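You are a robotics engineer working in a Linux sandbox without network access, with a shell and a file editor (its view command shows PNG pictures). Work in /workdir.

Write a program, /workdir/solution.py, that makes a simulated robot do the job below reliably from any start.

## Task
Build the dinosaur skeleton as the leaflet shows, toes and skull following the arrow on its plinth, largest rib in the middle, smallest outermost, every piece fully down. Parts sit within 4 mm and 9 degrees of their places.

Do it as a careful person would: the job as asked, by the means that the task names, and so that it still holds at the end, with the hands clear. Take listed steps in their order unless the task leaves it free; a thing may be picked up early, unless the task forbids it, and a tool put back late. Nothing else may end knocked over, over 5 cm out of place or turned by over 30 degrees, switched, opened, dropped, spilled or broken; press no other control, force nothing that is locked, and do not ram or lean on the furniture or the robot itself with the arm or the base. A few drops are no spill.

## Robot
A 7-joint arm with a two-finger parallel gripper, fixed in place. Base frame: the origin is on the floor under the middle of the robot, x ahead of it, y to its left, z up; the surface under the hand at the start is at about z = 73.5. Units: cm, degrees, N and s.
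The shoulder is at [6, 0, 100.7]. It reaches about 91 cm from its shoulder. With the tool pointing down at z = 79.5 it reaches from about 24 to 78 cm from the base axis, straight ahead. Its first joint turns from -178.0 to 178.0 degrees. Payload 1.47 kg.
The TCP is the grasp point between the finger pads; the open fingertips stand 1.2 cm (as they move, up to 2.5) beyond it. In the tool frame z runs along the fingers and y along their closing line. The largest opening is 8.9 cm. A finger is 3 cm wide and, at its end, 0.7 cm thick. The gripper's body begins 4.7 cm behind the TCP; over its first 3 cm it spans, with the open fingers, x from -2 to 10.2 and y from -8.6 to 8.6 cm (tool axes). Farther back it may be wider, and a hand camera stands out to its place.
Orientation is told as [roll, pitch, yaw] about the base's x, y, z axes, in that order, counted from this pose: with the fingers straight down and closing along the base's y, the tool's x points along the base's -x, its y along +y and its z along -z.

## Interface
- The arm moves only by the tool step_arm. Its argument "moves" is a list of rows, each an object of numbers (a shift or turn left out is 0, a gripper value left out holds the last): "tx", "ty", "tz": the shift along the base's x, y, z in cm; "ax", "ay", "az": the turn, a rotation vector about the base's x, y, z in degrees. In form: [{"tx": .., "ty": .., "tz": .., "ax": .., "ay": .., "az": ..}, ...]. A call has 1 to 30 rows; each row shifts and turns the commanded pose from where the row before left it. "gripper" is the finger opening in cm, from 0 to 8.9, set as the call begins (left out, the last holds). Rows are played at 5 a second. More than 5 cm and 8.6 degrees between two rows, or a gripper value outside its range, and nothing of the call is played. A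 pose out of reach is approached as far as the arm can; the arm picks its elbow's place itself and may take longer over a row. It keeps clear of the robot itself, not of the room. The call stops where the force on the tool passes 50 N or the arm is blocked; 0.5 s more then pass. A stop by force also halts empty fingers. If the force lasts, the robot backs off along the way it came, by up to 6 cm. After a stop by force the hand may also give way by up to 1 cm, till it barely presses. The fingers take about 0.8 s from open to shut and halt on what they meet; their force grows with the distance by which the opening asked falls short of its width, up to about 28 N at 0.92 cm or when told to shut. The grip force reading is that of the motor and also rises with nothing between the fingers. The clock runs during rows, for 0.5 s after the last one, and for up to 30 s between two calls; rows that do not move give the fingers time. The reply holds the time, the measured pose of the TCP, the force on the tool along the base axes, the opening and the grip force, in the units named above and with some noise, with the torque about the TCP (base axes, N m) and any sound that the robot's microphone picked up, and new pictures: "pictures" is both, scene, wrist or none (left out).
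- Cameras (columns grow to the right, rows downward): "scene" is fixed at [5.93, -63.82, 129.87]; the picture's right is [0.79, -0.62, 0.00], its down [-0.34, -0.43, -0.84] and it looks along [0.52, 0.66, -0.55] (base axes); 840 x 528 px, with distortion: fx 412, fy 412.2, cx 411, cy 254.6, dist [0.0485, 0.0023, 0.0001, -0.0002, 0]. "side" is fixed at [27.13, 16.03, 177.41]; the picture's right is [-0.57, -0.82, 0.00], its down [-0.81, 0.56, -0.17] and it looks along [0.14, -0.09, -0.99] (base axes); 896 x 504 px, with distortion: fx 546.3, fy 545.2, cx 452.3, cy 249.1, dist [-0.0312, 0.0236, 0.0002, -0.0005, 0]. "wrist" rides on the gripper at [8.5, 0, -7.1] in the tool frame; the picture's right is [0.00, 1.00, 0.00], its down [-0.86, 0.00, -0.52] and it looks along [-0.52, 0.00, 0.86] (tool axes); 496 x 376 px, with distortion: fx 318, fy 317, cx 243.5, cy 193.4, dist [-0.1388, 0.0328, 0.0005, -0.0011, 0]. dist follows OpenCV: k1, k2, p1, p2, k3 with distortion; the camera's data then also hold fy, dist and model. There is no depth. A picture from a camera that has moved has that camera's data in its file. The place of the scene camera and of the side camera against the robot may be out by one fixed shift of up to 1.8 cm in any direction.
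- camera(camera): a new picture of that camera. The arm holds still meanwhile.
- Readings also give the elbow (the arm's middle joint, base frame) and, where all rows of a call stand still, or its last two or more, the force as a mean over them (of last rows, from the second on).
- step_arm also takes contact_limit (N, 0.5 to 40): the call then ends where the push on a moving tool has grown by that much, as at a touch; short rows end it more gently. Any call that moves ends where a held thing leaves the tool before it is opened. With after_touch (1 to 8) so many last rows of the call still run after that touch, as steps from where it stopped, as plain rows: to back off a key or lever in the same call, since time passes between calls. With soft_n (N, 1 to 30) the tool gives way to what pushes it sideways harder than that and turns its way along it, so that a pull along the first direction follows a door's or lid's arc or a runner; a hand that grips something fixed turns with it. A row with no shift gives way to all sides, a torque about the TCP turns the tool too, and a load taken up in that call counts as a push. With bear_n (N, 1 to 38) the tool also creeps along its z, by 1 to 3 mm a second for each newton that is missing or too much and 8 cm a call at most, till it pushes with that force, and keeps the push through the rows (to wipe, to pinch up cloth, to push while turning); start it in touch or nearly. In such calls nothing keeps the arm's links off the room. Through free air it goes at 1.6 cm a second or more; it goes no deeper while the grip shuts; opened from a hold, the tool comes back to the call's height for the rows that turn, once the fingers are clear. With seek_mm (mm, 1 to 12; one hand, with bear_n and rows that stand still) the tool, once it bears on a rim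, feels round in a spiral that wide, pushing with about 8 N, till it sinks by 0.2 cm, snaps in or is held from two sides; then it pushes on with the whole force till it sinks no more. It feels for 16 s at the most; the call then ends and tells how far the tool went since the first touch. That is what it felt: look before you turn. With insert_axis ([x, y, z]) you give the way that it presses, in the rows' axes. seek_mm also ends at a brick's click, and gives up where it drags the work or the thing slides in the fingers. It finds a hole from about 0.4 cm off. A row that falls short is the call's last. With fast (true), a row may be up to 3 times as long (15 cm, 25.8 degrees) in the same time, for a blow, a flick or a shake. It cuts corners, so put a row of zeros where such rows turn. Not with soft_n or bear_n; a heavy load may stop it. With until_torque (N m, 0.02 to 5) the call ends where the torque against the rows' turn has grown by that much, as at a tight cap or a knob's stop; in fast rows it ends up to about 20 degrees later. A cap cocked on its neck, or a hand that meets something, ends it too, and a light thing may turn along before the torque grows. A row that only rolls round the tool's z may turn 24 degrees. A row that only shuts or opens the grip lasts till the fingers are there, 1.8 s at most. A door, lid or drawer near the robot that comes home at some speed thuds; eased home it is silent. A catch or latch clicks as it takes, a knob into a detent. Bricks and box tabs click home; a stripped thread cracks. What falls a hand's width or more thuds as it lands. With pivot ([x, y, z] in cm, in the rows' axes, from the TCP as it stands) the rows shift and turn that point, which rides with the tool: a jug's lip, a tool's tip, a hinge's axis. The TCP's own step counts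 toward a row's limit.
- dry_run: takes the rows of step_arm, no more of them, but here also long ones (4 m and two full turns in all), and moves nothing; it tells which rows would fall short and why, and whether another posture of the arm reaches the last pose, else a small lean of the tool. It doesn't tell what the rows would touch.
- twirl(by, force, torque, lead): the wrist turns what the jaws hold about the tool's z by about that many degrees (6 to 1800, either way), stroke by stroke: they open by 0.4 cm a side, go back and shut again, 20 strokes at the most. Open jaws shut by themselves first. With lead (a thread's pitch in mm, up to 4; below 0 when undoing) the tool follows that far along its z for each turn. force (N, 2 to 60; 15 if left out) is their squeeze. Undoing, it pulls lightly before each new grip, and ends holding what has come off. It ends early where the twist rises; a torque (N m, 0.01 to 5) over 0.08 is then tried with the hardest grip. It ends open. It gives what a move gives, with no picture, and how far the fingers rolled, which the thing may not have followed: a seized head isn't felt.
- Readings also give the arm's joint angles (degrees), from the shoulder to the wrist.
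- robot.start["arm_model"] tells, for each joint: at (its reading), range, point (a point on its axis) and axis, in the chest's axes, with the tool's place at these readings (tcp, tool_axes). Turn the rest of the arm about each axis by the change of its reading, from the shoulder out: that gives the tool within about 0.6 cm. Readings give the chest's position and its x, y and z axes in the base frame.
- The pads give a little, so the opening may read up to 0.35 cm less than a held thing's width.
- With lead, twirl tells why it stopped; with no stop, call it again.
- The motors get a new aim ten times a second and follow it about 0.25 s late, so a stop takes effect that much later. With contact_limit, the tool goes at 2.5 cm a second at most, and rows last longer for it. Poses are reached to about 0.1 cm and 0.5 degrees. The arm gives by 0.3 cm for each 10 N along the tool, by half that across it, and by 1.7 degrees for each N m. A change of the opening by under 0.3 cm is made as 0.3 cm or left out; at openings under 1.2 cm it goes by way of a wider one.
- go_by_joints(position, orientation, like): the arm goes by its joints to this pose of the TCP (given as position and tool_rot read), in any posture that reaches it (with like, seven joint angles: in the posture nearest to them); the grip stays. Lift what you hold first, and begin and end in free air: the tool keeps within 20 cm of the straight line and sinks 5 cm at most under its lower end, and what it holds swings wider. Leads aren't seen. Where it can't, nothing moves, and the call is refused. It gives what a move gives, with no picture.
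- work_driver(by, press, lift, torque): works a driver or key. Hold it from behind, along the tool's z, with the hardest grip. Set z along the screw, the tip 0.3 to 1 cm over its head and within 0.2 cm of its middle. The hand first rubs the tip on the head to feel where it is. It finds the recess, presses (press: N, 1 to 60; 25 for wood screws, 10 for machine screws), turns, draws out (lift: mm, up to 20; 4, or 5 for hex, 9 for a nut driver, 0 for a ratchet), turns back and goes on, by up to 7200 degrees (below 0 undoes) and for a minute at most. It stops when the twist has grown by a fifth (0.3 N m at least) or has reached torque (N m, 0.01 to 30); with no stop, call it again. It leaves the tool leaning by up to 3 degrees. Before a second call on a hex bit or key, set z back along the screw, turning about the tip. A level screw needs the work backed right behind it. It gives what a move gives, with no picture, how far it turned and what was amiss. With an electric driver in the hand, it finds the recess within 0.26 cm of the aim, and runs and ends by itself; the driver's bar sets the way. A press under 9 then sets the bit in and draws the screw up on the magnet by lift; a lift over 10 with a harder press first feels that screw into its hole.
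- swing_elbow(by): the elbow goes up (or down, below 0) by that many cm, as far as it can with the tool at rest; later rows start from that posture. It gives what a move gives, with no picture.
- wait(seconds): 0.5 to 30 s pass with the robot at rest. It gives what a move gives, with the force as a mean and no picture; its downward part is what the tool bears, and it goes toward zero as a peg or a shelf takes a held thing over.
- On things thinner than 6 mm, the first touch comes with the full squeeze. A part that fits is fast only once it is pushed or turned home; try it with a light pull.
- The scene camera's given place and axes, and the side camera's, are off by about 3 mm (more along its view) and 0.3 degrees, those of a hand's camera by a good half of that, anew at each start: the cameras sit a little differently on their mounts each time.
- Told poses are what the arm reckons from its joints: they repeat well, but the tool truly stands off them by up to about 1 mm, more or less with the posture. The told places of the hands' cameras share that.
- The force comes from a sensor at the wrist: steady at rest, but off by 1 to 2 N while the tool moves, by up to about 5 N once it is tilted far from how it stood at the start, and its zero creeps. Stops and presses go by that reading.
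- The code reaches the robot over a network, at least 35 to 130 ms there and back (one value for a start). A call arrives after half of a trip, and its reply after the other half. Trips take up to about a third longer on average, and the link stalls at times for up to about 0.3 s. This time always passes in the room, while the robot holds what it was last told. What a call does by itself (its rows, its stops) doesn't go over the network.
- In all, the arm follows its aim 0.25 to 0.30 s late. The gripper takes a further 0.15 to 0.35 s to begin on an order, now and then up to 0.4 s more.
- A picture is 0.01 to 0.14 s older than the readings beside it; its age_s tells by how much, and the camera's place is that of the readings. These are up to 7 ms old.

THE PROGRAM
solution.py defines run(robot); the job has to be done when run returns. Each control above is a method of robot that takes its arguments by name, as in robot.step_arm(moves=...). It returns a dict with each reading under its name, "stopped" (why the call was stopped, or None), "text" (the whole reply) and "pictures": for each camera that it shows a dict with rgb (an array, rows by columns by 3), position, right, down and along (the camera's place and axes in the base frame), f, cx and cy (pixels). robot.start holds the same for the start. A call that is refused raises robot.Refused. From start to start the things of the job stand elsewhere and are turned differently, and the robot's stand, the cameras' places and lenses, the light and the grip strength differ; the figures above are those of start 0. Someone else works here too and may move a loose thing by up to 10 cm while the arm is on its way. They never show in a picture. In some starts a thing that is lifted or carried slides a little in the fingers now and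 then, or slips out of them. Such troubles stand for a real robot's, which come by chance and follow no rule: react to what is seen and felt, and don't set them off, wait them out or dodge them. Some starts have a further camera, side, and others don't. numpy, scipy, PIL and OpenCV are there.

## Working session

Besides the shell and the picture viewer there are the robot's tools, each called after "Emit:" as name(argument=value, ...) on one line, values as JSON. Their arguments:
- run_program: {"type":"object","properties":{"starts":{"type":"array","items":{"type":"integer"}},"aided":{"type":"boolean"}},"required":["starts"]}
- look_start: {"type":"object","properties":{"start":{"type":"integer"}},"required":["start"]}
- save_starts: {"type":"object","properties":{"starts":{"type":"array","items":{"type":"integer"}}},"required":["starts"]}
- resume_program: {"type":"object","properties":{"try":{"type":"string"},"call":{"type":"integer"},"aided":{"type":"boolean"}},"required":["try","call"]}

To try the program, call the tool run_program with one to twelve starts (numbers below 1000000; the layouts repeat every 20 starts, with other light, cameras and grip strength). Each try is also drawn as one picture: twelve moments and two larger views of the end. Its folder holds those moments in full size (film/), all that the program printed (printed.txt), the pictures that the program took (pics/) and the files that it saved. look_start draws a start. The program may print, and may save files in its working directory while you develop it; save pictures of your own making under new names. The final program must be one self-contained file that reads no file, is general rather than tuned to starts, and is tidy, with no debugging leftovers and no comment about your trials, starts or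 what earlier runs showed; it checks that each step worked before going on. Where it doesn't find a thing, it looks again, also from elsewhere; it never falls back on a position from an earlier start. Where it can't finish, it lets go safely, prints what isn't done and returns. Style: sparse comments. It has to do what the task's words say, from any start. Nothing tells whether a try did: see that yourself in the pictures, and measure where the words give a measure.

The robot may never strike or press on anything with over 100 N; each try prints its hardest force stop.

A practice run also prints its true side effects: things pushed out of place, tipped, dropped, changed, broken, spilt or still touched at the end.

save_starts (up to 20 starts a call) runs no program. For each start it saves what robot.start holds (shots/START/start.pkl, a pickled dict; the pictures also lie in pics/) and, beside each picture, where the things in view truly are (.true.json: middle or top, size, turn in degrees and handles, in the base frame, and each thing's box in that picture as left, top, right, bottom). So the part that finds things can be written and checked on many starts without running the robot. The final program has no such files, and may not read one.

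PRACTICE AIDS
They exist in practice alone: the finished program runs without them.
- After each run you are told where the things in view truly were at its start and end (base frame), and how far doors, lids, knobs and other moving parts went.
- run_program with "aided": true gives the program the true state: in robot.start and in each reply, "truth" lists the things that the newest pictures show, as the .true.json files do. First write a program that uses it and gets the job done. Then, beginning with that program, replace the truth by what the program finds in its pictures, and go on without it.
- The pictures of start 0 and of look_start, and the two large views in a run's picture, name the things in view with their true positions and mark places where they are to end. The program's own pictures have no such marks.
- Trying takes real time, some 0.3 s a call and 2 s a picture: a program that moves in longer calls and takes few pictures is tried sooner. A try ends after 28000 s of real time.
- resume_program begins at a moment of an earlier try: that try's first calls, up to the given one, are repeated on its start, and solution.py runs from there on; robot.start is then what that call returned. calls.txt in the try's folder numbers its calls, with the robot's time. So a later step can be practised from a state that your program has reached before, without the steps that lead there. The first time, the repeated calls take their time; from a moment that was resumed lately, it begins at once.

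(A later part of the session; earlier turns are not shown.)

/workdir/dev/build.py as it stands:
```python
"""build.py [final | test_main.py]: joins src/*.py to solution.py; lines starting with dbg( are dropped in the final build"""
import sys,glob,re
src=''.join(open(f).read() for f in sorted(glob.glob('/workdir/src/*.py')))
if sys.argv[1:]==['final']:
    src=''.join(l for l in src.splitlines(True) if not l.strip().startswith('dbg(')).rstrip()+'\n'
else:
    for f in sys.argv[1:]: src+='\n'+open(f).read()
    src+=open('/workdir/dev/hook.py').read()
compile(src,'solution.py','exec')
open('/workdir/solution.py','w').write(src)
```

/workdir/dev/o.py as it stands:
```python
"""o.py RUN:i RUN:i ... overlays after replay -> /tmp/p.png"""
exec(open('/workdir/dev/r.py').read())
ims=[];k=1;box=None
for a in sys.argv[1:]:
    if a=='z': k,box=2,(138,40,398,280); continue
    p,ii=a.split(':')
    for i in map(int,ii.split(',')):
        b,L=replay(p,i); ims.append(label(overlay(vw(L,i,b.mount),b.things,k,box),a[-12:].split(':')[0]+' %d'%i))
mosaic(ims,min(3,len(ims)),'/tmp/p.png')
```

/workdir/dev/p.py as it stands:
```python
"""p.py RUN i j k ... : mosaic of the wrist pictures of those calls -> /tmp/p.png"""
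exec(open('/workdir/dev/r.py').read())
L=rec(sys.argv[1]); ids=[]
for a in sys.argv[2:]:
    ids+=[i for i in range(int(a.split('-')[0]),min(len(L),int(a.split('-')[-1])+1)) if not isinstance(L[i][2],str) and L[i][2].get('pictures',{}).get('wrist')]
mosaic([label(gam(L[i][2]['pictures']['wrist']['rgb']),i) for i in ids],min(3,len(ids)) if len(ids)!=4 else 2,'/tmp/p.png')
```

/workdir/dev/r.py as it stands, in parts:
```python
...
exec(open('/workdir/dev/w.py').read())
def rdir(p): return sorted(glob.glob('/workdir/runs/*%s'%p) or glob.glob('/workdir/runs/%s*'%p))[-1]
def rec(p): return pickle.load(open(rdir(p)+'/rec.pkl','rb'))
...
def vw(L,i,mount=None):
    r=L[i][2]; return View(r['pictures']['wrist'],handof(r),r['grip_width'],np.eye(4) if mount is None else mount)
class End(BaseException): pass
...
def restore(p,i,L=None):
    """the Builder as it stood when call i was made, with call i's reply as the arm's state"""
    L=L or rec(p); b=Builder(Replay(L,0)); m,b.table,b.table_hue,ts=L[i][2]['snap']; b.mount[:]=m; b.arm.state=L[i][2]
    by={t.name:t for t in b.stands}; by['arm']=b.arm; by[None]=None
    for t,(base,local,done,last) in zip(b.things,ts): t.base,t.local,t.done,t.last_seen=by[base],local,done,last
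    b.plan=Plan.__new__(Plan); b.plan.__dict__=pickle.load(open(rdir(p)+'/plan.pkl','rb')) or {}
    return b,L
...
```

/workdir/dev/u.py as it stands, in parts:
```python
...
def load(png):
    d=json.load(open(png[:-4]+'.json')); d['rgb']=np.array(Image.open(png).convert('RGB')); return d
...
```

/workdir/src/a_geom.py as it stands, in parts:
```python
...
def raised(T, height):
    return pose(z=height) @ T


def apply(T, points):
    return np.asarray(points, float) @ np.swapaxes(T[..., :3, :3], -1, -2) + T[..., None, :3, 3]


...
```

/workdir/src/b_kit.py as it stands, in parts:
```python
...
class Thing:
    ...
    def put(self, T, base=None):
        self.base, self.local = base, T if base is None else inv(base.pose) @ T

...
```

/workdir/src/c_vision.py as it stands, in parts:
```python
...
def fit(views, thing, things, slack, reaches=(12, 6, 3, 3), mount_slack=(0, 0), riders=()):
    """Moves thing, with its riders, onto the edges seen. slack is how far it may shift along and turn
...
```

```bash
cd /workdir && python3 - <<'E'
import re
p='src/a_geom.py'; s=open(p).read()
s=s.replace("return np.asarray(points, float) @ np.swapaxes","return np.atleast_2d(points) @ np.swapaxes")
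open(p,'w').write(s)
E
python3 dev/build.py; for d in runs/017*; do grep -v '^ \|^Trace\|^Value\|^$' $d/log.txt | cut -c1-170; done; python3 -m pyflakes --version
```

```text
[9 17] spot plinth [0.6  0.   0.99] [28.47 43.86 73.26 -9.54  0.    0.  ]
[9 17] spot leg rack [0.6  0.96 0.09 0.07 0.07 0.04 0.03] [12.61 61.07 73.28 42.14  0.    0.  ]
[9 17] spot rib rack [0.6  0.98 0.38 0.13 0.14 0.02 0.03] [55.66 20.09 73.3  42.77  0.    0.  ]
[12 24] leaflet [25.45 -8.72 -0.01  4.58  0.    0.  ]
[32 64] calibrate 7 0.98 [-0.02  0.03 -0.13 -0.11  0.04 -0.08] [28.45 43.79 73.47 -9.43  0.    0.  ]
[32 64] ===== thin leg
[32 64]   choose 12 0.0 after 0.0 grip [  0.    0.    4.6 180.    0.    0. ] 0.5 0.0 lean 0.0
[37 78]   track leg rack 0.9 [-0.07 -0.05 -0.    0.27]
[40 84]   gripped 0.51 [ 0.01 -0.04 -0.01  0.08  0.4   0.  ] [0. 0. 1.]
[43 91]   track plinth 1.0 [-0.   -0.04  0.01  0.01]
[43 91]   in hand -0.15 1.0 [-0.   -0.01  0.15]
[51 101]   down -0.3 [ 0.08  0.03  0.16 -0.39 -0.2  -0.  ] True
[53 105] Traceback (most recent call last):
[53 105] cpu 6.5
[9 17] spot plinth [0.6  0.   0.97] [  42.53   -0.27   73.48 -156.38    0.      0.  ]
[9 17] spot leg rack [0.6  0.95 0.1  0.11 0.02] [37.1  32.2  73.5   9.26  0.    0.  ]
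[9 17] spot rib rack [0.6  0.95 0.37 0.1  0.08] [ 39.46 -26.82  73.55   4.76   0.     0.  ]
[12 25] leaflet [ 28.35  -9.83  -0.02 -11.29   0.     0.  ]
[32 63] calibrate 7 1.0 [ 0.1  -0.01 -0.1   0.05 -0.04  0.02] [  42.6    -0.31   73.49 -156.41    0.      0.  ]
[32 63] ===== thin leg
[32 63]   choose 12 0.28 after 0.01 grip [0.  0.  4.6 0.  0.  0. ] 0.5 0.0 lean 0.0
[37 78]   track leg rack 0.92 [ 0.09 -0.01 -0.05 -0.11]
[40 84]   gripped 0.48 [ 0.   -0.01 -0.03  0.15  0.    0.  ] [0. 0. 1.]
[43 90]   track plinth 1.0 [ 0.01  0.06 -0.01 -0.04]
[43 90]   in hand -0.15 1.0 [ 0.   -0.    0.09]
[51 100]   down -0.3 [-0.04 -0.03  0.06  0.05  0.4   0.1 ] True
[53 104] Traceback (most recent call last):
[53 104] cpu 5.63
[9 17] spot plinth [0.6  0.99 0.26] [34.83 46.18 73.41 34.31  0.    0.  ]
[9 17] spot leg rack [0.6  0.07 0.06 0.97 0.12] [17.6  63.46 73.41 54.18  0.    0.  ]
[9 17] spot rib rack [0.6  0.98 0.38 0.1  0.05] [61.12 23.53 73.39 47.6   0.    0.  ]
[12 24] leaflet [27.59 -2.7   0.01  9.54  0.    0.  ]
[32 68] calibrate 7 0.99 [-0.13  0.13 -0.07 -0.04  0.14  0.16] [34.85 46.21 73.48 34.37  0.    0.  ]
[32 68] ===== thin leg
[32 68]   choose 12 0.0 after 0.0 grip [  0.    0.    4.6 180.    0.    0. ] 0.5 0.0 lean 0.0
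[35 76]   track leg rack 0.91 [ 0.02  0.03 -0.02  0.12]
[38 82]   gripped 0.49 [ 0.06  0.04 -0.01 -0.01  0.1   0.  ] [0. 0. 1.]
[41 88]   track plinth 0.97 [ 0.01 -0.01 -0.   -0.01]
[41 88]   in hand -0.25 1.0 [0.   0.05 0.27]
[50 101]   down -0.3 [ 0.13  0.02  0.24 -0.17  0.1  -0.1 ] True
[52 105] Traceback (most recent call last):
[52 105] cpu 5.95
python3.13: No module named pyflakes
```

Emit:
run_program(starts=[202], aided=true)

```text
start 202: the program ran to its end; ended at 775 s after 406 calls; force stops 0; side effects: none; picture: runs/018_start202/film.png
truly, at the start (base frame, cm): dinosaur plinth middle [42.7, -0.3, 74.5], turned 24.0 degrees; thin leg middle [27.6, 26.8, 78.8], turned -81.0 degrees; thin leg middle [34.5, 28.0, 78.8], turned -81.0 degrees; thick leg middle [41.4, 28.9, 78.8], turned -81.0 degrees; thick leg middle [48.3, 30.0, 78.8], turned -81.0 degrees; cross bar middle [48.8, -19.1, 75.6], turned -85.0 degrees; cross bar middle [49.3, -26.1, 75.6], turned -85.0 degrees; backbone middle [36.4, 36.7, 81.2], turned -171.0 degrees; small rib middle [29.0, -20.8, 77.6], turned -85.0 degrees; medium rib middle [30.2, -34.7, 78.1], turned -85.0 degrees; large rib middle [39.6, -26.9, 78.7], turned -85.0 degrees; medium rib middle [39.0, -19.9, 78.1], turned -85.0 degrees; small rib middle [29.6, -27.7, 77.6], turned -85.0 degrees; tail bone middle [37.7, -34.1, 76.1], turned -85.0 degrees; tail bone middle [44.1, -33.6, 76.1], turned -85.0 degrees; skull middle [51.1, -32.3, 77.0], turned -85.0 degrees
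truly, at the end (base frame, cm): dinosaur plinth middle [42.7, -0.3, 74.5], turned 24.0 degrees; thin leg middle [37.5, -6.3, 78.8], turned 24.0 degrees; thin leg middle [34.8, -0.1, 78.8], turned 24.0 degrees; thick leg middle [50.4, -0.7, 78.8], turned 24.0 degrees; thick leg middle [47.7, 5.6, 78.8], turned 24.0 degrees; cross bar middle [36.3, -3.1, 82.6], turned -156.0 degrees; cross bar middle [49.1, 2.5, 82.6], turned -156.0 degrees; backbone middle [44.0, 0.3, 86.4], turned 24.0 degrees; small rib middle [38.5, -2.1, 84.2], turned -156.0 degrees; medium rib middle [44.8, 0.6, 83.6], turned 24.0 degrees; large rib middle [42.7, -0.3, 83.1], turned -156.0 degrees; medium rib middle [40.6, -1.2, 83.6], turned -156.0 degrees; small rib middle [46.9, 1.5, 84.2], turned 24.0 degrees; tail bone middle [54.4, 4.8, 83.0], turned 24.0 degrees; tail bone middle [51.8, 3.7, 84.2], turned 24.0 degrees; skull middle [29.3, -6.2, 92.8], turned 24.0 degrees
The skeleton is complete.
```

```bash
cd /workdir && cat > dev/s.py <<'E'
"""s.py PREFIX [v]: what is out of the ordinary in each log"""
import sys,glob,re
for d in sorted(glob.glob('/workdir/runs/%s*'%sys.argv[1])):
    out=[];name=''
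    for l in open(d+'/log.txt'):
        l=re.sub(r'\s+',' ',l).strip(); body=l.split('] ',1)[-1]; n=[float(x) for x in re.findall(r'-?\d+\.?\d*',body)]
        w=body.split(' ')[0]
        if w=='=====': name=l; continue
        ok={'spot':lambda:int(l[1:].split()[0])<15,'leaflet':lambda:1,'calibrate':lambda:n[1]>.93 and abs(n[10]-73.5)<.1,'choose':lambda:n[1]<.9,
            'track':lambda:n[0]>.7 and max(map(abs,n[1:4]))<.25,'gripped':lambda:(abs(n[0]-.49)<.06 or abs(n[0]-1.47)<.06) and max(map(abs,n[1:4]))<.15,
            'in':lambda:n[1]>.7 and abs(n[4])<.35,'support':lambda:n[0]>.6 and max(map(abs,n[1:4]))<.2,
            'down':lambda:n[3]<max(.3,n[0]+.15) and max(map(abs,n[1:3]))<.2,'inspect':lambda:'True' in l and n[0]>.8 and max(map(abs,n[1:4]))<.22}.get(w,lambda:0)()
        if not ok or sys.argv[2:]:
            if name: out.append(name); name=''
            out.append(' '+l[:150])
    print('##',d.split('/')[-1]); print('\n'.join(out))
E
python3 dev/s.py 018; grep -A20 review runs/018*/log.txt | cut -c1-120
```

```text
## 018_start202
[30 56] ===== thin leg
 [55 109] inspect 0.78 [ 0.01 0.01 0.03 -0.94 -0.11 0.09] thin leg True
[55 109] ===== thin leg
 [80 160] inspect 0.76 [ 0.02 -0.03 -0. -0.97 -0.07 -0.02] thin leg True
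[80 160] ===== thick leg
 [103 207] inspect 0.8 [ 0.01 0.02 -0.01 -0.15 -0.04 0.03] thick leg True
[103 207] ===== thick leg
 [126 252] inspect 0.8 [-0. 0.02 -0.02 -0.07 -0.1 0.07] thick leg True
[126 252] ===== cross bar
 [137 274] support 0.42 [ 0. -0. 0.]
[173 338] ===== backbone
 [188 373] down -0.3 [-0.04 0.06 0.96 0.01 -0.1 -0.3 ] True
 [192 377] down -0.3 [ 0.16 0.06 1.05 0. 0.1 -0.1 ] True
 [197 383] down -0.3 [-0.24 0.02 0.04 0. 0.1 -0.1 ] True
[205 397] ===== large rib
 [216 418] in hand 0.35 1.0 [ 0. -0.07 -0.43]
[229 443] ===== medium rib
 [238 460] in hand 0.35 1.0 [ 0. -0.06 -0.38]
[321 612] ===== tail bone
 [332 635] in hand -0.05 0.0 [0. 0.01 0.06]
[343 655] ===== tail bone
 [354 677] in hand 0.2 0.33 [ 0. 0. -0.15]
[368 700] ===== skull
 [380 724] in hand -0.25 0.5 [-0. -0. 0.26]
[393 743] ===== review
 [406 775] cpu 30.18
[393 743] ===== review
[405 769]   track plinth 0.98 [-0.01 -0.02  0.01  0.02]
[405 769]   inspect 0.9 [ 0.02 -0.    0.04  0.44  0.2  -0.12] thin leg True
[405 769]   inspect 0.84 [-0.03 -0.03  0.09 -0.5  -0.   -0.16] thin leg True
[405 769]   inspect 0.85 [ 0.02 -0.    0.01  0.57 -0.25 -0.11] thick leg True
[405 769]   inspect 0.83 [-0.02  0.02  0.02  0.07 -0.02  0.11] thick leg True
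[405 769]   inspect 0.92 [ 0.01 -0.04  0.   -0.06 -0.07 -0.02] cross bar True
[405 769]   inspect 0.99 [ 0.02  0.01 -0.04 -0.04  0.11 -0.42] cross bar True
[405 769]   inspect 0.94 [ 0.04  0.   -0.02 -0.12 -0.03  0.05] backbone True
[405 769]   inspect 0.99 [-0.   -0.04 -0.03 -0.19  0.13 -0.07] large rib True
[405 769]   inspect 0.98 [-0.03 -0.03 -0.02 -0.21  0.15 -0.06] medium rib True
[405 769]   inspect 0.99 [ 0.03  0.04 -0.03 -0.03 -0.21  0.1 ] medium rib True
[405 769]   inspect 0.98 [-0.02 -0.03 -0.01 -0.12  0.2   0.  ] small rib True
[405 769]   inspect 0.97 [ 0.03  0.   -0.03  0.2   0.21 -0.1 ] small rib True
[405 769]   inspect 0.96 [-0.02 -0.   -0.04  0.03 -0.13  0.3 ] tail bone True
[405 769]   inspect 0.96 [ 0.01  0.04 -0.05  0.99 -0.12 -0.44] tail bone True
[405 769]   inspect 0.9 [0.02 0.   0.16 0.29 0.42 0.24] skull True
[406 775] cpu 30.18
```

Emit:
run_program(starts=[200,201,204,205,206,207], aided=true)

```text
start 200: the program ran to its end; ended at 1169 s after 573 calls; force stops 0; side effects: none; picture: runs/019_start200/film.png
truly, at the start (base frame, cm): dinosaur plinth middle [39.3, 2.8, 74.5], turned 2.0 degrees; thin leg middle [33.6, 29.0, 78.8], turned -87.0 degrees; thin leg middle [40.6, 29.4, 78.8], turned -87.0 degrees; thick leg middle [47.6, 29.6, 78.8], turned -87.0 degrees; thick leg middle [54.6, 29.9, 78.8], turned -87.0 degrees; cross bar middle [55.3, -20.6, 75.6], turned -98.0 degrees; cross bar middle [54.4, -27.5, 75.6], turned -98.0 degrees; backbone middle [43.5, 37.8, 81.2], turned -177.0 degrees; small rib middle [35.6, -18.0, 77.6], turned -98.0 degrees; medium rib middle [33.8, -31.9, 78.1], turned -98.0 degrees; large rib middle [44.6, -26.2, 78.7], turned -98.0 degrees; medium rib middle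 [45.6, -19.3, 78.1], turned -98.0 degrees; small rib middle [34.7, -24.9, 77.6], turned -98.0 degrees; tail bone middle [41.2, -32.8, 76.1], turned -98.0 degrees; tail bone middle [47.7, -33.7, 76.1], turned -98.0 degrees; skull middle [54.7, -34.0, 77.0], turned -98.0 degrees
truly, at the end (base frame, cm): dinosaur plinth middle [39.3, 2.8, 74.5], turned 2.0 degrees; thin leg middle [32.2, -0.8, 78.8], turned 2.0 degrees; thin leg middle [32.0, 6.0, 78.8], turned 2.0 degrees; thick leg middle [46.3, -0.4, 78.8], turned 2.0 degrees; thick leg middle [46.1, 6.4, 78.8], turned 2.0 degrees; cross bar middle [32.3, 2.6, 82.6], turned 2.0 degrees; cross bar middle [46.3, 2.9, 82.6], turned 2.0 degrees; backbone middle [40.8, 2.8, 86.4], turned 1.0 degrees; small rib middle [34.7, 2.6, 84.2], turned 1.0 degrees; medium rib middle [41.6, 2.8, 83.6], turned 2.0 degrees; large rib middle [39.3, 2.7, 83.1], turned 1.0 degrees; medium rib middle [37.0, 2.7, 83.6], turned 2.0 degrees; small rib middle [43.9, 2.9, 84.2], turned -179.0 degrees; tail bone middle [52.1, 3.1, 83.0], turned 1.0 degrees; tail bone middle [49.3, 3.0, 84.2], turned 1.0 degrees; skull middle [24.6, 2.4, 92.7], turned 1.0 degrees
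The skeleton is complete.

start 201: the program ran to its end; ended at 809 s after 431 calls; force stops 0; side effects: none; picture: runs/019_start201/film.png
truly, at the start (base frame, cm): dinosaur plinth middle [28.5, 43.8, 74.5], turned 170.0 degrees; thin leg middle [7.4, 51.1, 78.8], turned -48.0 degrees; thin leg middle [12.6, 55.8, 78.8], turned -48.0 degrees; thick leg middle [17.9, 60.4, 78.8], turned -48.0 degrees; thick leg middle [23.0, 65.1, 78.8], turned -48.0 degrees; cross bar middle [58.0, 31.9, 75.6], turned -47.0 degrees; cross bar middle [62.8, 26.7, 75.6], turned -47.0 degrees; backbone middle [9.4, 64.1, 81.2], turned -138.0 degrees; small rib middle [43.5, 18.4, 77.6], turned -47.0 degrees; medium rib middle [53.0, 8.1, 78.1], turned -47.0 degrees; large rib middle [55.6, 20.1, 78.7], turned -47.0 degrees; medium rib middle [50.8, 25.2, 78.1], turned -47.0 degrees; small rib middle [48.3, 13.3, 77.6], turned -47.0 degrees; tail bone middle [58.5, 13.2, 76.1], turned -47.0 degrees; tail bone middle [63.3, 17.6, 76.1], turned -47.0 degrees; skull middle [68.0, 22.9, 77.0], turned -47.0 degrees
truly, at the end (base frame, cm): dinosaur plinth middle [28.5, 43.8, 74.5], turned 171.0 degrees; thin leg middle [36.2, 46.0, 78.8], turned 170.0 degrees; thin leg middle [35.0, 39.2, 78.8], turned 170.0 degrees; thick leg middle [22.2, 48.3, 78.8], turned 170.0 degrees; thick leg middle [21.1, 41.6, 78.8], turned 170.0 degrees; cross bar middle [35.4, 42.6, 82.6], turned -9.0 degrees; cross bar middle [21.6, 44.9, 82.6], turned -9.0 degrees; backbone middle [27.0, 44.0, 86.4], turned 171.0 degrees; small rib middle [33.0, 43.0, 84.2], turned -9.0 degrees; medium rib middle [26.2, 44.1, 83.6], turned -9.0 degrees; large rib middle [28.5, 43.8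, 83.1], turned -9.0 degrees; medium rib middle [30.8, 43.4, 83.6], turned -9.0 degrees; small rib middle [23.9, 44.5, 84.2], turned -9.0 degrees; tail bone middle [15.9, 45.8, 83.0], turned -9.0 degrees; tail bone middle [18.6, 45.4, 84.2], turned -9.0 degrees; skull middle [42.9, 41.4, 92.7], turned 171.0 degrees
The skeleton is complete.

start 204: the program ran to its end; ended at 896 s after 452 calls; force stops 0; side effects: none; picture: runs/019_start204/film.png
truly, at the start (base frame, cm): dinosaur plinth middle [40.2, 35.5, 74.5], turned -85.0 degrees; thin leg middle [7.4, 44.5, 78.8], turned -46.0 degrees; thin leg middle [12.4, 49.4, 78.8], turned -46.0 degrees; thick leg middle [17.6, 54.1, 78.8], turned -46.0 degrees; thick leg middle [22.6, 59.0, 78.8], turned -46.0 degrees; cross bar middle [60.1, 24.8, 75.6], turned -52.0 degrees; cross bar middle [64.4, 19.3, 75.6], turned -52.0 degrees; backbone middle [9.1, 57.7, 81.2], turned -136.0 degrees; small rib middle [44.6, 12.5, 77.6], turned -52.0 degrees; medium rib middle [53.3, 1.5, 78.1], turned -52.0 degrees; large rib middle [56.8, 13.2, 78.7], turned -52.0 degrees; medium rib middle [52.4, 18.7, 78.1], turned -52.0 degrees; small rib middle [48.9, 7.0, 77.6], turned -52.0 degrees; tail bone middle [59.2, 6.2, 76.1], turned -52.0 degrees; tail bone middle [64.2, 10.2, 76.1], turned -52.0 degrees; skull middle [69.3, 15.1, 77.0], turned -52.0 degrees
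truly, at the end (base frame, cm): dinosaur plinth middle [40.2, 35.5, 74.5], turned -85.0 degrees; thin leg middle [36.2, 42.4, 78.8], turned -85.0 degrees; thin leg middle [43.0, 43.0, 78.8], turned -85.0 degrees; thick leg middle [37.5, 28.3, 78.8], turned -85.0 degrees; thick leg middle [44.2, 28.9, 78.8], turned -85.0 degrees; cross bar middle [39.7, 42.5, 82.6], turned -85.0 degrees; cross bar middle [40.8, 28.6, 82.6], turned -85.0 degrees; backbone middle [40.3, 34.1, 86.4], turned -85.0 degrees; small rib middle [39.8, 40.1, 84.2], turned -85.0 degrees; medium rib middle [40.4, 33.2, 83.6], turned -85.0 degrees; large rib middle [40.2, 35.5, 83.1], turned -85.0 degrees; medium rib middle [40.0, 37.8, 83.6], turned -85.0 degrees; small rib middle [40.6, 31.0, 84.2], turned -85.0 degrees; tail bone middle [41.3, 22.8, 83.0], turned -85.0 degrees; tail bone middle [41.0, 25.6, 84.2], turned -85.0 degrees; skull middle [39.0, 50.1, 92.8], turned -85.0 degrees
The skeleton is complete.

start 205: the program ran to its end; ended at 853 s after 450 calls; force stops 0; side effects: none; picture: runs/019_start205/film.png
truly, at the start (base frame, cm): dinosaur plinth middle [35.7, 26.3, 74.5], turned 117.0 degrees; thin leg middle [11.4, 42.7, 78.8], turned -53.0 degrees; thin leg middle [17.0, 46.9, 78.8], turned -53.0 degrees; thick leg middle [22.6, 51.0, 78.8], turned -53.0 degrees; thick leg middle [28.2, 55.2, 78.8], turned -53.0 degrees; cross bar middle [63.3, 19.6, 75.6], turned -50.0 degrees; cross bar middle [67.8, 14.2, 75.6], turned -50.0 degrees; backbone middle [14.6, 55.5, 81.2], turned -143.0 degrees; small rib middle [48.1, 6.9, 77.6], turned -50.0 degrees; medium rib middle [57.1, -3.9, 78.1], turned -50.0 degrees; large rib middle [60.3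, 7.9, 78.7], turned -50.0 degrees; medium rib middle [55.8, 13.3, 78.1], turned -50.0 degrees; small rib middle [52.6, 1.5, 77.6], turned -50.0 degrees; tail bone middle [62.8, 1.0, 76.1], turned -50.0 degrees; tail bone middle [67.8, 5.1, 76.1], turned -50.0 degrees; skull middle [72.8, 10.1, 77.0], turned -50.0 degrees
truly, at the end (base frame, cm): dinosaur plinth middle [35.7, 26.3, 74.5], turned 117.0 degrees; thin leg middle [42.0, 21.5, 78.8], turned 117.0 degrees; thin leg middle [36.0, 18.4, 78.8], turned 117.0 degrees; thick leg middle [35.5, 34.1, 78.8], turned 117.0 degrees; thick leg middle [29.5, 31.0, 78.8], turned 117.0 degrees; cross bar middle [38.9, 20.1, 82.6], turned -63.0 degrees; cross bar middle [32.5, 32.5, 82.6], turned -63.0 degrees; backbone middle [35.1, 27.7, 86.4], turned 117.0 degrees; small rib middle [37.9, 22.2, 84.2], turned -63.0 degrees; medium rib middle [34.7, 28.4, 83.6], turned -63.0 degrees; large rib middle [35.7, 26.3, 83.1], turned -63.0 degrees; medium rib middle [36.8, 24.3, 83.6], turned -63.0 degrees; small rib middle [33.6, 30.4, 84.2], turned -63.0 degrees; tail bone middle [29.9, 37.7, 83.0], turned -63.0 degrees; tail bone middle [31.2, 35.2, 84.2], turned -63.0 degrees; skull middle [42.4, 13.3, 92.7], turned 117.0 degrees
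The skeleton is complete.

start 206: the program ran to its end; ended at 850 s after 453 calls; force stops 0; side effects: none; picture: runs/019_start206/film.png
truly, at the start (base frame, cm): dinosaur plinth middle [38.7, 36.2, 74.5], turned 158.0 degrees; thin leg middle [12.5, 50.6, 78.8], turned -47.0 degrees; thin leg middle [17.6, 55.3, 78.8], turned -47.0 degrees; thick leg middle [22.8, 59.9, 78.8], turned -47.0 degrees; thick leg middle [28.0, 64.7, 78.8], turned -47.0 degrees; cross bar middle [63.0, 27.7, 75.6], turned -52.0 degrees; cross bar middle [67.4, 22.2, 75.6], turned -52.0 degrees; backbone middle [14.4, 63.6, 81.2], turned -137.0 degrees; small rib middle [47.5, 15.5, 77.6], turned -52.0 degrees; medium rib middle [56.1, 4.4, 78.1], turned -52.0 degrees; large rib middle [59.7, 16.1, 78.7], turned -52.0 degrees; medium rib middle [55.3, 21.6, 78.1], turned -52.0 degrees; small rib middle [51.8, 9.9, 77.6], turned -52.0 degrees; tail bone middle [62.0, 9.1, 76.1], turned -52.0 degrees; tail bone middle [67.1, 13.1, 76.1], turned -52.0 degrees; skull middle [72.2, 17.9, 77.0], turned -52.0 degrees
truly, at the end (base frame, cm): dinosaur plinth middle [38.7, 36.2, 74.5], turned 158.0 degrees; thin leg middle [46.6, 36.6, 78.8], turned 158.0 degrees; thin leg middle [44.0, 30.4, 78.8], turned 158.0 degrees; thick leg middle [33.6, 42.0, 78.8], turned 158.0 degrees; thick leg middle [31.0, 35.7, 78.8], turned 158.0 degrees; cross bar middle [45.2, 33.6, 82.6], turned -22.0 degrees; cross bar middle [32.2, 38.9, 82.6], turned -22.0 degrees; backbone middle [37.3, 36.8, 86.4], turned 158.0 degrees; small rib middle [43.0, 34.5, 84.2], turned -23.0 degrees; medium rib middle [36.6, 37.1, 83.6], turned -22.0 degrees; large rib middle [38.7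, 36.2, 83.1], turned -23.0 degrees; medium rib middle [40.8, 35.3, 83.6], turned -22.0 degrees; small rib middle [34.4, 38.0, 84.2], turned -22.0 degrees; tail bone middle [26.8, 41.1, 83.0], turned -22.0 degrees; tail bone middle [29.4, 40.0, 84.2], turned -22.0 degrees; skull middle [52.3, 30.7, 92.7], turned 158.0 degrees
The skeleton is complete.

start 207: the program ran to its end; ended at 824 s after 406 calls; force stops 0; side effects: none; picture: runs/019_start207/film.png
truly, at the start (base frame, cm): dinosaur plinth middle [35.0, 46.2, 74.5], turned -146.0 degrees; thin leg middle [14.7, 52.7, 78.8], turned -36.0 degrees; thin leg middle [18.8, 58.4, 78.8], turned -36.0 degrees; thick leg middle [23.0, 64.0, 78.8], turned -36.0 degrees; thick leg middle [27.1, 69.7, 78.8], turned -36.0 degrees; cross bar middle [62.7, 35.4, 75.6], turned -43.0 degrees; cross bar middle [67.9, 30.7, 75.6], turned -43.0 degrees; backbone middle [14.0, 66.0, 81.2], turned -126.0 degrees; small rib middle [49.3, 20.8, 77.6], turned -43.0 degrees; medium rib middle [59.6, 11.4, 78.1], turned -43.0 degrees; large rib middle [61.3, 23.5, 78.7], turned -43.0 degrees; medium rib middle [56.1, 28.2, 78.1], turned -43.0 degrees; small rib middle [54.5, 16.1, 77.6], turned -43.0 degrees; tail bone middle [64.7, 16.9, 76.1], turned -43.0 degrees; tail bone middle [69.1, 21.7, 76.1], turned -43.0 degrees; skull middle [73.4, 27.3, 77.0], turned -43.0 degrees
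truly, at the end (base frame, cm): dinosaur plinth middle [35.0, 46.2, 74.5], turned -146.0 degrees; thin leg middle [39.0, 53.0, 78.8], turned -146.0 degrees; thin leg middle [42.8, 47.4, 78.8], turned -146.0 degrees; thick leg middle [27.3, 45.1, 78.8], turned -146.0 degrees; thick leg middle [31.2, 39.4, 78.8], turned -146.0 degrees; cross bar middle [40.8, 50.1, 82.6], turned 34.0 degrees; cross bar middle [29.2, 42.3, 82.6], turned 34.0 degrees; backbone middle [33.8, 45.3, 86.4], turned -146.0 degrees; small rib middle [38.8, 48.8, 84.2], turned 34.0 degrees; medium rib middle [33.1, 44.9, 83.6], turned 34.0 degrees; large rib middle [35.0, 46.2, 83.1], turned 34.0 degrees; medium rib middle [36.9, 47.4, 83.6], turned 34.0 degrees; small rib middle [31.2, 43.6, 84.2], turned 34.0 degrees; tail bone middle [24.4, 39.0, 83.0], turned 34.0 degrees; tail bone middle [26.7, 40.5, 84.2], turned 35.0 degrees; skull middle [47.1, 54.4, 92.8], turned -146.0 degrees
The skeleton is complete.
```

```bash
cd /workdir && sed -i "s/'True' in l and n\[0\]>.8 /'True' in l and n[0]>.74 /; s/'in':lambda:n\[1\]>.7 and abs(n\[4\])<.35/'in':lambda:abs(n[4])<.5/" dev/s.py && python3 dev/s.py 019
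```

```text
## 019_start200
[57 117] ===== thin leg
 [72 148] down -0.3 [-0.12 0.03 0.99 0.41 0.3 -0.1 ] True
 [76 153] down -0.3 [ 0.13 -0.02 0.99 0.41 0.3 0. ] True
 [83 159] down -0.3 [-0.23 0.05 1.08 0.41 0.3 0. ] True
 [91 170] down -0.3 [-0.06 -0.01 0.93 -0.01 -0. -0.3 ] True
 [95 174] down -0.3 [-0.03 0.21 1.15 -0.01 -0. -0.3 ] True
 [100 179] down -0.3 [-0.04 -0.15 1.17 -0.01 -0. -0.3 ] True
 [104 183] down -0.3 [ 0.37 -0.02 1.11 -0.01 -0. -0.3 ] True
 [108 187] down -0.3 [-0.38 0. 1.15 -0.01 -0. -0.3 ] True
 [110 189] parking 5 [0. 0. 0.] [ 57.91 16. 73.5 180. 0. 0. ] 0.62
 [113 199] put down -1.04 [-0.1 -0. -1.04 -0.1 0.4 0.1 ]
 [129 231] locate [0.63 0.63 0.63] [ 57.85 15.93 73.6 179.35 -0.32 0.55]
 [139 257] locate [0.63 0.64 0.64] [ 57.94 15.99 73.54 179.2 0.29 -0.14]
[214 412] ===== cross bar
 [225 435] support 0.56 [-0. -0. 0.]
[237 458] ===== cross bar
 [248 480] support 0.4 [-0. 0. 0.]
 [252 489] down -0.3 [ 0. -0.11 0.31 0.05 -0. 0.1 ] True
[375 731] ===== small rib
 [385 751] TROUBLE small rib it slipped out of the fingers
 [396 771] locate [0.41 0.4 0.03] [39.07 -0.62 73.55 15.04 13.56 44.35]
 [405 795] locate [0.59 0.59 0.09] [ 37.87 -10.17 73.94 95.21 -0.19 90.24]
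 [415 820] locate [0.66 0.66 0.66] [ 37.82 -10.23 73.68 95.17 -0.15 90.02]
 [415 820] choose 508 3.33 after 1.5 grip [ 0. 0.92 4.55 90. 45. -0. ] 1.4 1.66 lean 45.0
 [415 820] parking 5 [0. 0. 0.] [58. -5. 73.5 90. 0. 0. ] 0.61
 [423 842] felt 0.39
 [424 844] gripped 1.56 [ 0.02 0.02 -0.05 0.23 0.2 -0.17] [0. 0. 1.]
 [427 853] put down 0.1 [-0. 0.02 0.07 0.02 0.28 -0.1 ]
 [443 890] locate [0.53 0.53 0.53] [57.87 -4.97 73.61 90.26 0.26 0.2 ]
 [453 914] locate [0.6 0.6 0.6] [57.89 -4.94 73.52 89.03 0.04 0.15]
[541 1093] ===== review
 [553 1117] inspect 0.74 [-0. -0.04 0.02 -1.35 0.36 -0.18] thin leg True
 [553 1117] inspect 0.68 [-0.01 0.01 0.05 0.8 -0.05 0.18] thin leg False
 [553 1117] inspect 0.7 [-0.01 0.03 -0.02 0.06 0.66 0.57] cross bar True
[561 1139] ===== review
 [573 1169] cpu 75.44
## 019_start201
[55 110] ===== thin leg
 [74 143] down -0.3 [-0.01 0.02 0.82 0.31 -0.1 0.1 ] True
 [78 148] down -0.3 [ 0.11 -0.02 0.93 0.31 -0.1 0.1 ] True
[93 170] ===== thick leg
 [108 199] down -0.3 [ 0.06 0.03 0.87 0.29 0.1 -0.1 ] True
 [112 204] down -0.3 [ 0.09 0.01 0.93 0.29 0.1 -0.1 ] True
[124 224] ===== thick leg
 [143 255] down -0.3 [-0.05 0.06 0.75 -0.11 -0.1 -0.1 ] True
 [147 259] down -0.3 [ 0.16 0.02 0.91 -0.11 -0.1 -0.1 ] True
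[416 776] ===== review
 [430 802] inspect 0.74 [ 0.02 0.03 0.05 -0.53 0.25 0.19] thin leg True
 [431 809] cpu 30.35
## 019_start204
[32 65] ===== thin leg
 [47 97] down -0.3 [ 0.05 -0.03 0.98 0.01 -0. -0.1 ] True
 [52 102] down -0.3 [ 0.12 0.01 1.03 0.01 0.1 -0.1 ] True
[157 316] ===== cross bar
 [168 338] support 0.59 [0. 0. 0.]
[393 772] ===== review
 [409 801] inspect 0.68 [ 0.02 -0.06 0.1 -0.09 1.28 0.2 ] skull False
[417 821] ===== review
 [432 848] inspect 0.62 [ 0.04 -0.06 0.15 -0.29 1.57 0.65] skull False
[440 867] ===== review
 [451 889] inspect 0.72 [ 0.05 -0.06 0.13 -0.01 0.91 -0. ] skull True
 [452 896] cpu 41.56
## 019_start205
[30 58] ===== thin leg
 [46 93] down -0.3 [-0.04 0.05 0.93 0.15 -0.1 0. ] True
 [50 97] down -0.3 [ 0.16 0.08 0.97 0.15 -0.1 0. ] True
 [54 102] down -0.3 [-0.11 0.05 0.84 0.15 -0.1 0. ] True
[72 132] ===== thin leg
 [88 165] down -0.3 [ 0.02 0.08 0.98 -0.23 -0.1 -0.1 ] True
 [92 169] down -0.3 [ 0.13 0. 0.94 -0.23 -0.1 -0.1 ] True
 [99 176] down -0.3 [-0.15 -0.06 0.8 -0.23 -0.1 -0.1 ] True
 [106 186] down -0.3 [ 0.1 0.04 0.92 -0.04 -0.2 0. ] True
 [113 193] down -0.3 [ 0.01 0.14 1.02 -0.04 -0.2 0. ] True
[270 497] ===== medium rib
 [281 519] in hand 0.6 1.0 [ 0. -0.04 -0.58]
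[435 821] ===== review
 [450 853] cpu 30.98
## 019_start206
[30 56] ===== thin leg
 [46 90] down -0.3 [-0.03 0.07 0.68 0.2 -0.2 -0. ] True
 [50 94] down -0.3 [ 0.23 0. 0.91 0.2 -0.2 -0. ] True
[64 119] ===== thin leg
 [85 153] down -0.3 [ 0.05 0.02 0.91 -0.07 0.1 -0.2 ] True
 [91 158] down -0.3 [ 0.26 0.01 1.04 -0.07 0.1 -0.1 ] True
[108 187] ===== thick leg
 [123 218] down -0.3 [-0.02 0.03 0.75 0.33 -0.3 0.1 ] True
 [128 223] down -0.3 [ 0.04 0.04 0.84 0.23 -0.3 0.1 ] True
[166 293] ===== cross bar
 [177 316] support 0.47 [-0. 0. 0.]
[207 376] ===== backbone
 [218 404] support 0.0 [0. 0. 0.]
[363 679] ===== tail bone
 [374 701] in hand -0.55 0.0 [-0. 0. 0.55]
[386 721] ===== skull
 [397 746] in hand 1.4 0.67 [-0. 0.02 -1.41]
 [397 746] support 0.59 [0. 0. 0.]
 [406 762] inspect 1.0 [ 0.18 0.13 0.42 0.43 5.64 -1.47] skull False
 [416 776] inspect 0.92 [ 0.19 0.1 0.44 0.48 6.51 -1.81] skull False
 [431 805] pressed skull 0.0
[438 818] ===== review
 [453 850] cpu 32.65
## 019_start207
[74 156] ===== thick leg
 [89 187] down -0.3 [ 0.06 0.04 1.19 -0.18 0. -0.1 ] True
 [94 193] down -0.3 [ 0.21 0.05 1.22 -0.18 0. -0.1 ] True
 [101 200] down -0.3 [-0.13 0.01 1.25 -0.18 -0.3 -0. ] True
[161 320] ===== cross bar
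 [172 344] support 0.53 [0. 0. 0.]
[183 367] ===== backbone
 [188 379] track leg rack 0.92 [ 0.27 -0.05 -0.01 0.04]
 [194 395] support 0.0 [ 0. -0. 0.]
[368 743] ===== skull
 [383 777] down 0.45 [-0.02 0.03 0.6 0.04 -0.32 -0.1 ] False
[391 791] ===== review
 [406 824] cpu 30.95
```

```bash
cd /workdir && cat > dev/c.py <<'E'
import sys,pickle,glob,numpy as np
d=sorted(glob.glob('/workdir/runs/*%s*'%sys.argv[1]))[-1]; L=pickle.load(open(d+'/rec.pkl','rb'))
f=lambda v:' '.join('%g'%round(x,2) for x in v)
for i in range(int(sys.argv[2]),min(len(L),int(sys.argv[3])+1)):
    n,k,r=L[i]; k=dict(k); s=''
    if 'moves' in k: m=k.pop('moves'); v=np.array([[x.get(a,0) for a in('tx','ty','tz','ax','ay','az')] for x in m]).sum(0); s='%dx(%s)'%(len(m),f(v if abs(v[3:]).max()>.05 else v[:3]))
    if isinstance(r,str): print(i,n,k,r); continue
    print(i,s or n,' '.join('%s=%s'%(a[:4],b if isinstance(b,str) else round(b,2)) for a,b in k.items()) if n=='step_arm' else '','|',f(r['position']),'|',f(r['tool_rot']),'| F',f(r['ft_force']),'|',r['grip_width'],(r['stopped'] or '')[:int(sys.argv[4]) if sys.argv[4:] else 12],'OOR'*('out of reach' in r['text']))
E
python3 dev/c.py 019_start200 67 92; python3 dev/c.py 019_start205 42 66;  python3 dev/c.py 019_start200 71 71 300
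```

```text
67 18x(-8.43 -21.17 3.65 0.1 -0.12 88.75)  | 32.22 7.94 85.09 | -0.1 0.3 -178.8 | F 0.5 0 -0.2 | 0.48  
68 1x(0 0 0) pict=wrist | 32.25 7.97 85.11 | -0.1 0.3 -178.8 | F 0.5 -0.1 -0.2 | 0.48  
69 3x(0.04 -1.98 0.02 -0.1 0.2 0.19)  | 32.27 6.02 85.1 | 0.1 -0.4 -178.8 | F 0.3 0 -0.1 | 0.48  
70 5x(0.02 -0.03 -1.67 0.11 -0.5 0.19) cont=3 | 32.3 5.95 83.45 | 0 0.3 -178.2 | F 0.8 0.4 0.1 | 0.48  
71 12x(0 0 -2.32) cont=3 | 32.39 6 82.44 | 0 0.3 -178.2 | F 0.1 0 0.2 | 0.48 stopped in r 
72 7x(0 0 -1.31) cont=3 | 32.37 5.95 82.42 | -0.1 0.4 -178.2 | F 0.3 0.4 -0.1 | 0.48 stopped in r 
73 1x(0 0 0.5)  | 32.33 5.94 82.92 | 0 0.4 -178.2 | F 0.3 0.2 -0.2 | 0.48  
74 1x(-0.26 0.04 -0)  | 32.08 5.98 82.94 | 0 0.4 -178.2 | F -0.1 0 -0.2 | 0.48  
75 10x(0 0 -1.81) cont=3 | 32.12 5.98 82.43 | 0 0.4 -178.2 | F 0.6 0.1 0.6 | 0.48 stopped in r 
76 7x(0 0 -1.3) cont=3 | 32.12 6.01 82.42 | 0 0.4 -178.2 | F 0.9 -0.2 0.2 | 0.48 stopped in r 
77 1x(0 0 0.5)  | 32.12 6.03 82.96 | 0 0.4 -178.2 | F 0.3 0.4 -0.3 | 0.48  
78 1x(0.31 -0.04 -0.04)  | 32.32 5.99 82.85 | 0 0.3 -178.2 | F 0.2 0 0 | 0.48  
79 1x(0.12 0 0.07)  | 32.42 5.93 82.98 | 0 0.4 -178.2 | F 0.3 0.1 -0.1 | 0.48  
80 1x(0.01 0.06 -0.06)  | 32.48 6.04 82.97 | 0 0.4 -178.2 | F 0.1 0.1 -0.4 | 0.48  
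81 1x(-0.05 -0.05 -0.05)  | 32.43 5.94 82.85 | 0 0.4 -178.2 | F 0.6 0.3 0.2 | 0.48  
82 9x(0 0 -1.72) cont=3 | 32.47 5.94 82.5 | 0 0.3 -178.2 | F 0.4 0.4 0.2 | 0.48 stopped in r 
83 7x(0 0 -1.37) cont=3 | 32.48 5.94 82.51 | 0 0.4 -178.2 | F 0.4 0.3 0.2 | 0.48 stopped in r 
84 1x(0 0 0.5)  | 32.42 5.93 82.97 | 0 0.4 -178.2 | F 0.4 -0.2 -0.1 | 0.48  
85 7x(-0.18 2.06 2.16 -0.01 0.3 -0.41)  | 32.2 8.05 85.16 | -0.1 0.4 -178.7 | F 0.6 0.2 -0.2 | 0.48  
86 1x(0 0 0) pict=wrist | 32.22 8.02 85.14 | 0 0.3 -178.8 | F 0.6 0.1 -0.3 | 0.48  
87 3x(0.07 -2.03 0 -0 0.2 0.11)  | 32.29 5.94 85.13 | 0.1 -0.2 -178.7 | F 0.7 0 0.1 | 0.48  
88 5x(0 0.05 -1.69 0.11 -0.3 0.01) cont=3 | 32.33 6.04 83.39 | -0.3 0.1 -178.7 | F 1 -0.2 -0.1 | 0.48  
89 1x(-0.04 -0.09 0.05)  | 32.29 5.99 83.5 | -0.3 0.1 -178.7 | F 0.5 -0.3 -0.3 | 0.48  
90 12x(0 0 -2.36) cont=3 | 32.35 5.97 82.36 | -0.3 0.1 -178.7 | F 0.4 -0.1 0.1 | 0.48 stopped in r 
91 7x(0 0 -1.22) cont=3 | 32.35 5.97 82.37 | -0.3 0.1 -178.7 | F 0.4 0.1 -0.1 | 0.48 stopped in r 
92 1x(0 0 0.5)  | 32.31 5.96 82.87 | -0.3 0.1 -178.7 | F 0.6 0.1 -0.2 | 0.48  
42 1x(0 0 0) pict=wrist | 43.88 22.57 85.07 | 0.4 -0.1 116.7 | F -0.5 0.5 0.3 | 0.48  
43 3x(-1.9 -0.93 0.09 0.27 -0.31 0.55)  | 41.93 21.61 85.14 | -0.3 -0.3 117.2 | F -0.3 -0.1 -0.1 | 0.48  
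44 5x(0.05 0.03 -1.68 -0.23 0.22 0.06) cont=3 | 41.98 21.69 83.44 | 0 -0.1 117.4 | F -0.2 0 0.4 | 0.48  
45 12x(0 0 -2.28) cont=3 | 42 21.7 82.41 | 0 -0.1 117.4 | F -0.5 0.2 0.3 | 0.48 stopped in r 
46 7x(0 0 -1.25) cont=3 | 42 21.71 82.39 | 0 -0.1 117.4 | F -0.1 0.1 0.2 | 0.48 stopped in r 
47 1x(0 0 0.5)  | 41.96 21.68 82.87 | 0 -0.1 117.4 | F -0.2 0.3 0.5 | 0.48  
48 1x(0.09 -0.19 0.02)  | 42.08 21.47 82.9 | 0 -0.1 117.4 | F -0.4 0.3 0.2 | 0.48  
49 9x(0 0 -1.74) cont=3 | 42.12 21.56 82.43 | 0 -0.1 117.4 | F -0.5 0.1 0.3 | 0.48 stopped in r 
50 7x(0 0 -1.27) cont=3 | 42.11 21.55 82.43 | 0 -0.1 117.4 | F -0.5 0.2 0.6 | 0.48 stopped in r 
51 1x(0 0 0.5)  | 42.08 21.5 82.88 | 0 -0.1 117.4 | F -0.6 0.1 0.5 | 0.48  
52 1x(-0.19 0.31 0.05)  | 41.89 21.86 82.98 | 0 -0.1 117.4 | F -0.6 0.1 0.1 | 0.48  
53 10x(0 0 -1.82) cont=3 | 41.95 21.77 82.31 | 0 -0.1 117.4 | F -0.5 -0.3 0.7 | 0.48 stopped in r 
54 6x(0 0 -1.15) cont=3 | 41.96 21.77 82.3 | 0 -0.1 117.4 | F -0.5 -0.2 0.5 | 0.48 stopped in r 
55 1x(0 0 0.5)  | 41.87 21.75 82.77 | 0 -0.1 117.4 | F -0.3 0.1 0.5 | 0.48  
56 7x(1.88 0.81 2.39 0.09 0.05 -0.15)  | 43.78 22.58 85.18 | 0.2 -0.1 117.4 | F -0.4 0.2 0.3 | 0.48  
57 1x(0 0 0) pict=wrist | 43.78 22.58 85.18 | 0.2 -0.1 117.4 | F -0.3 0.2 0.1 | 0.48  
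58 3x(-1.81 -0.95 -0.07 0.18 -0.13 -0.15)  | 41.95 21.63 85.06 | 0.2 -0.1 117.4 | F -0.3 0.1 0.3 | 0.48  
59 5x(0.02 -0 -1.65 0.18 -0.13 -0.15) cont=3 | 42.02 21.67 83.43 | 0 -0.5 116.9 | F -0.7 0 0.1 | 0.48  
60 1x(-0.04 -0.08 -0.02)  | 41.88 21.57 83.43 | 0 -0.5 116.9 | F -0.7 0 0.2 | 0.48  
61 1x(0.1 0.02 -0.02)  | 42.02 21.58 83.41 | 0 -0.5 116.9 | F -0.6 0.3 0.4 | 0.48  
62 12x(0 0 -2.3) cont=3 | 42.01 21.62 82.26 | 0 -0.6 116.9 | F -0.6 0.1 0 | 0.48 stopped in r 
63 6x(0 0 -1.15) cont=3 | 41.97 21.64 81.3 | -0.4 -0.3 116.9 | F -0.5 0.1 0.6 | 0.48 stopped in r 
64 1x(0 0 -0.19) cont=3 | 41.97 21.64 81.3 | -0.4 -0.3 117 | F -0.6 0.1 1 | 0.48 stopped in r 
65 5x(0 0 0) grip=1.28 | 41.97 21.64 81.3 | -0.4 -0.3 117 | F -0.3 0 0.4 | 1.29  
66 6x(0 0 5.87)  | 42.02 21.55 87.18 | -0.4 -0.3 116.9 | F -0.5 0.4 0.3 | 1.29  
71 12x(0 0 -2.32) cont=3 | 32.39 6 82.44 | 0 0.3 -178.2 | F 0.1 0 0.2 | 0.48 stopped in row 7: the force on the tool changed by as much as was asked; the commanded pose now lies on the row's line, as far along as the tool got 
```

```bash
cd /workdir && cat > /tmp/null.py <<'E'
exec(open('/workdir/dev/r.py').read())
import re,collections
dbg=lambda *a:0
res=collections.defaultdict(list)
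for run in ['019_start%d'%n for n in (200,201,204,205,206,207)]:
    L=rec(run); lines=open(rdir(run)+'/log.txt').read().split('\n')
    pics=[i for i,x in enumerate(L) if x[1].get('pictures')]
    for l in lines:
        if 'review' in l: break
        if 'inspect' in l:
            i=int(l[1:].split()[0]); b,_=restore(run,i+1,L); views=[vw(L,j,b.mount) for j in [p for p in pics if p<=i][-2:]]
            done=[p for p in b.pieces if p.done]; nxt=[p for p in b.pieces if p.base is not b.plinth][:1]
            for p in nxt:
                for h in (0,1):
                    p.put(raised(p.seat.pose,h),b.plinth); res[p.name,'absent'].append(fit(views,p,b.things,[0.1, 0.1, 0.5, 2, 2, 2], (8, 4, 3)))
for k,v in sorted(res.items()): print(k,np.sort(v)[::-1][:8].round(2),len(v))
E
python3 /tmp/null.py; python3 dev/p.py 019_start204 394-409; sed -i 's/b,L=replay(p,i);/b,L=restore(p,i+1); b.arm.state=L[i][2];/' dev/o.py;  python3 dev/o.py z 019_start200:57,553 019_start204:409
```

```text
('backbone', 'absent') [0.08 0.06 0.05 0.05 0.05 0.05 0.04 0.03] 12
('cross bar', 'absent') [0.5  0.25 0.23 0.2  0.18 0.08 0.07 0.07] 24
('large rib', 'absent') [0.06 0.04 0.03 0.03 0.02 0.02 0.02 0.01] 12
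('medium rib', 'absent') [0.12 0.1  0.1  0.09 0.07 0.07 0.07 0.07] 24
('skull', 'absent') [0. 0. 0. 0. 0. 0. 0. 0.] 12
('small rib', 'absent') [0.31 0.19 0.16 0.14 0.13 0.1  0.1  0.09] 24
('tail bone', 'absent') [0.15 0.09 0.06 0.06 0.05 0.05 0.04 0.04] 24
('thick leg', 'absent') [0.18 0.13 0.11 0.11 0.1  0.1  0.08 0.07] 24
('thin leg', 'absent') [0.14 0.11 0.11 0.11 0.08 0.08 0.05 0.02] 12
```

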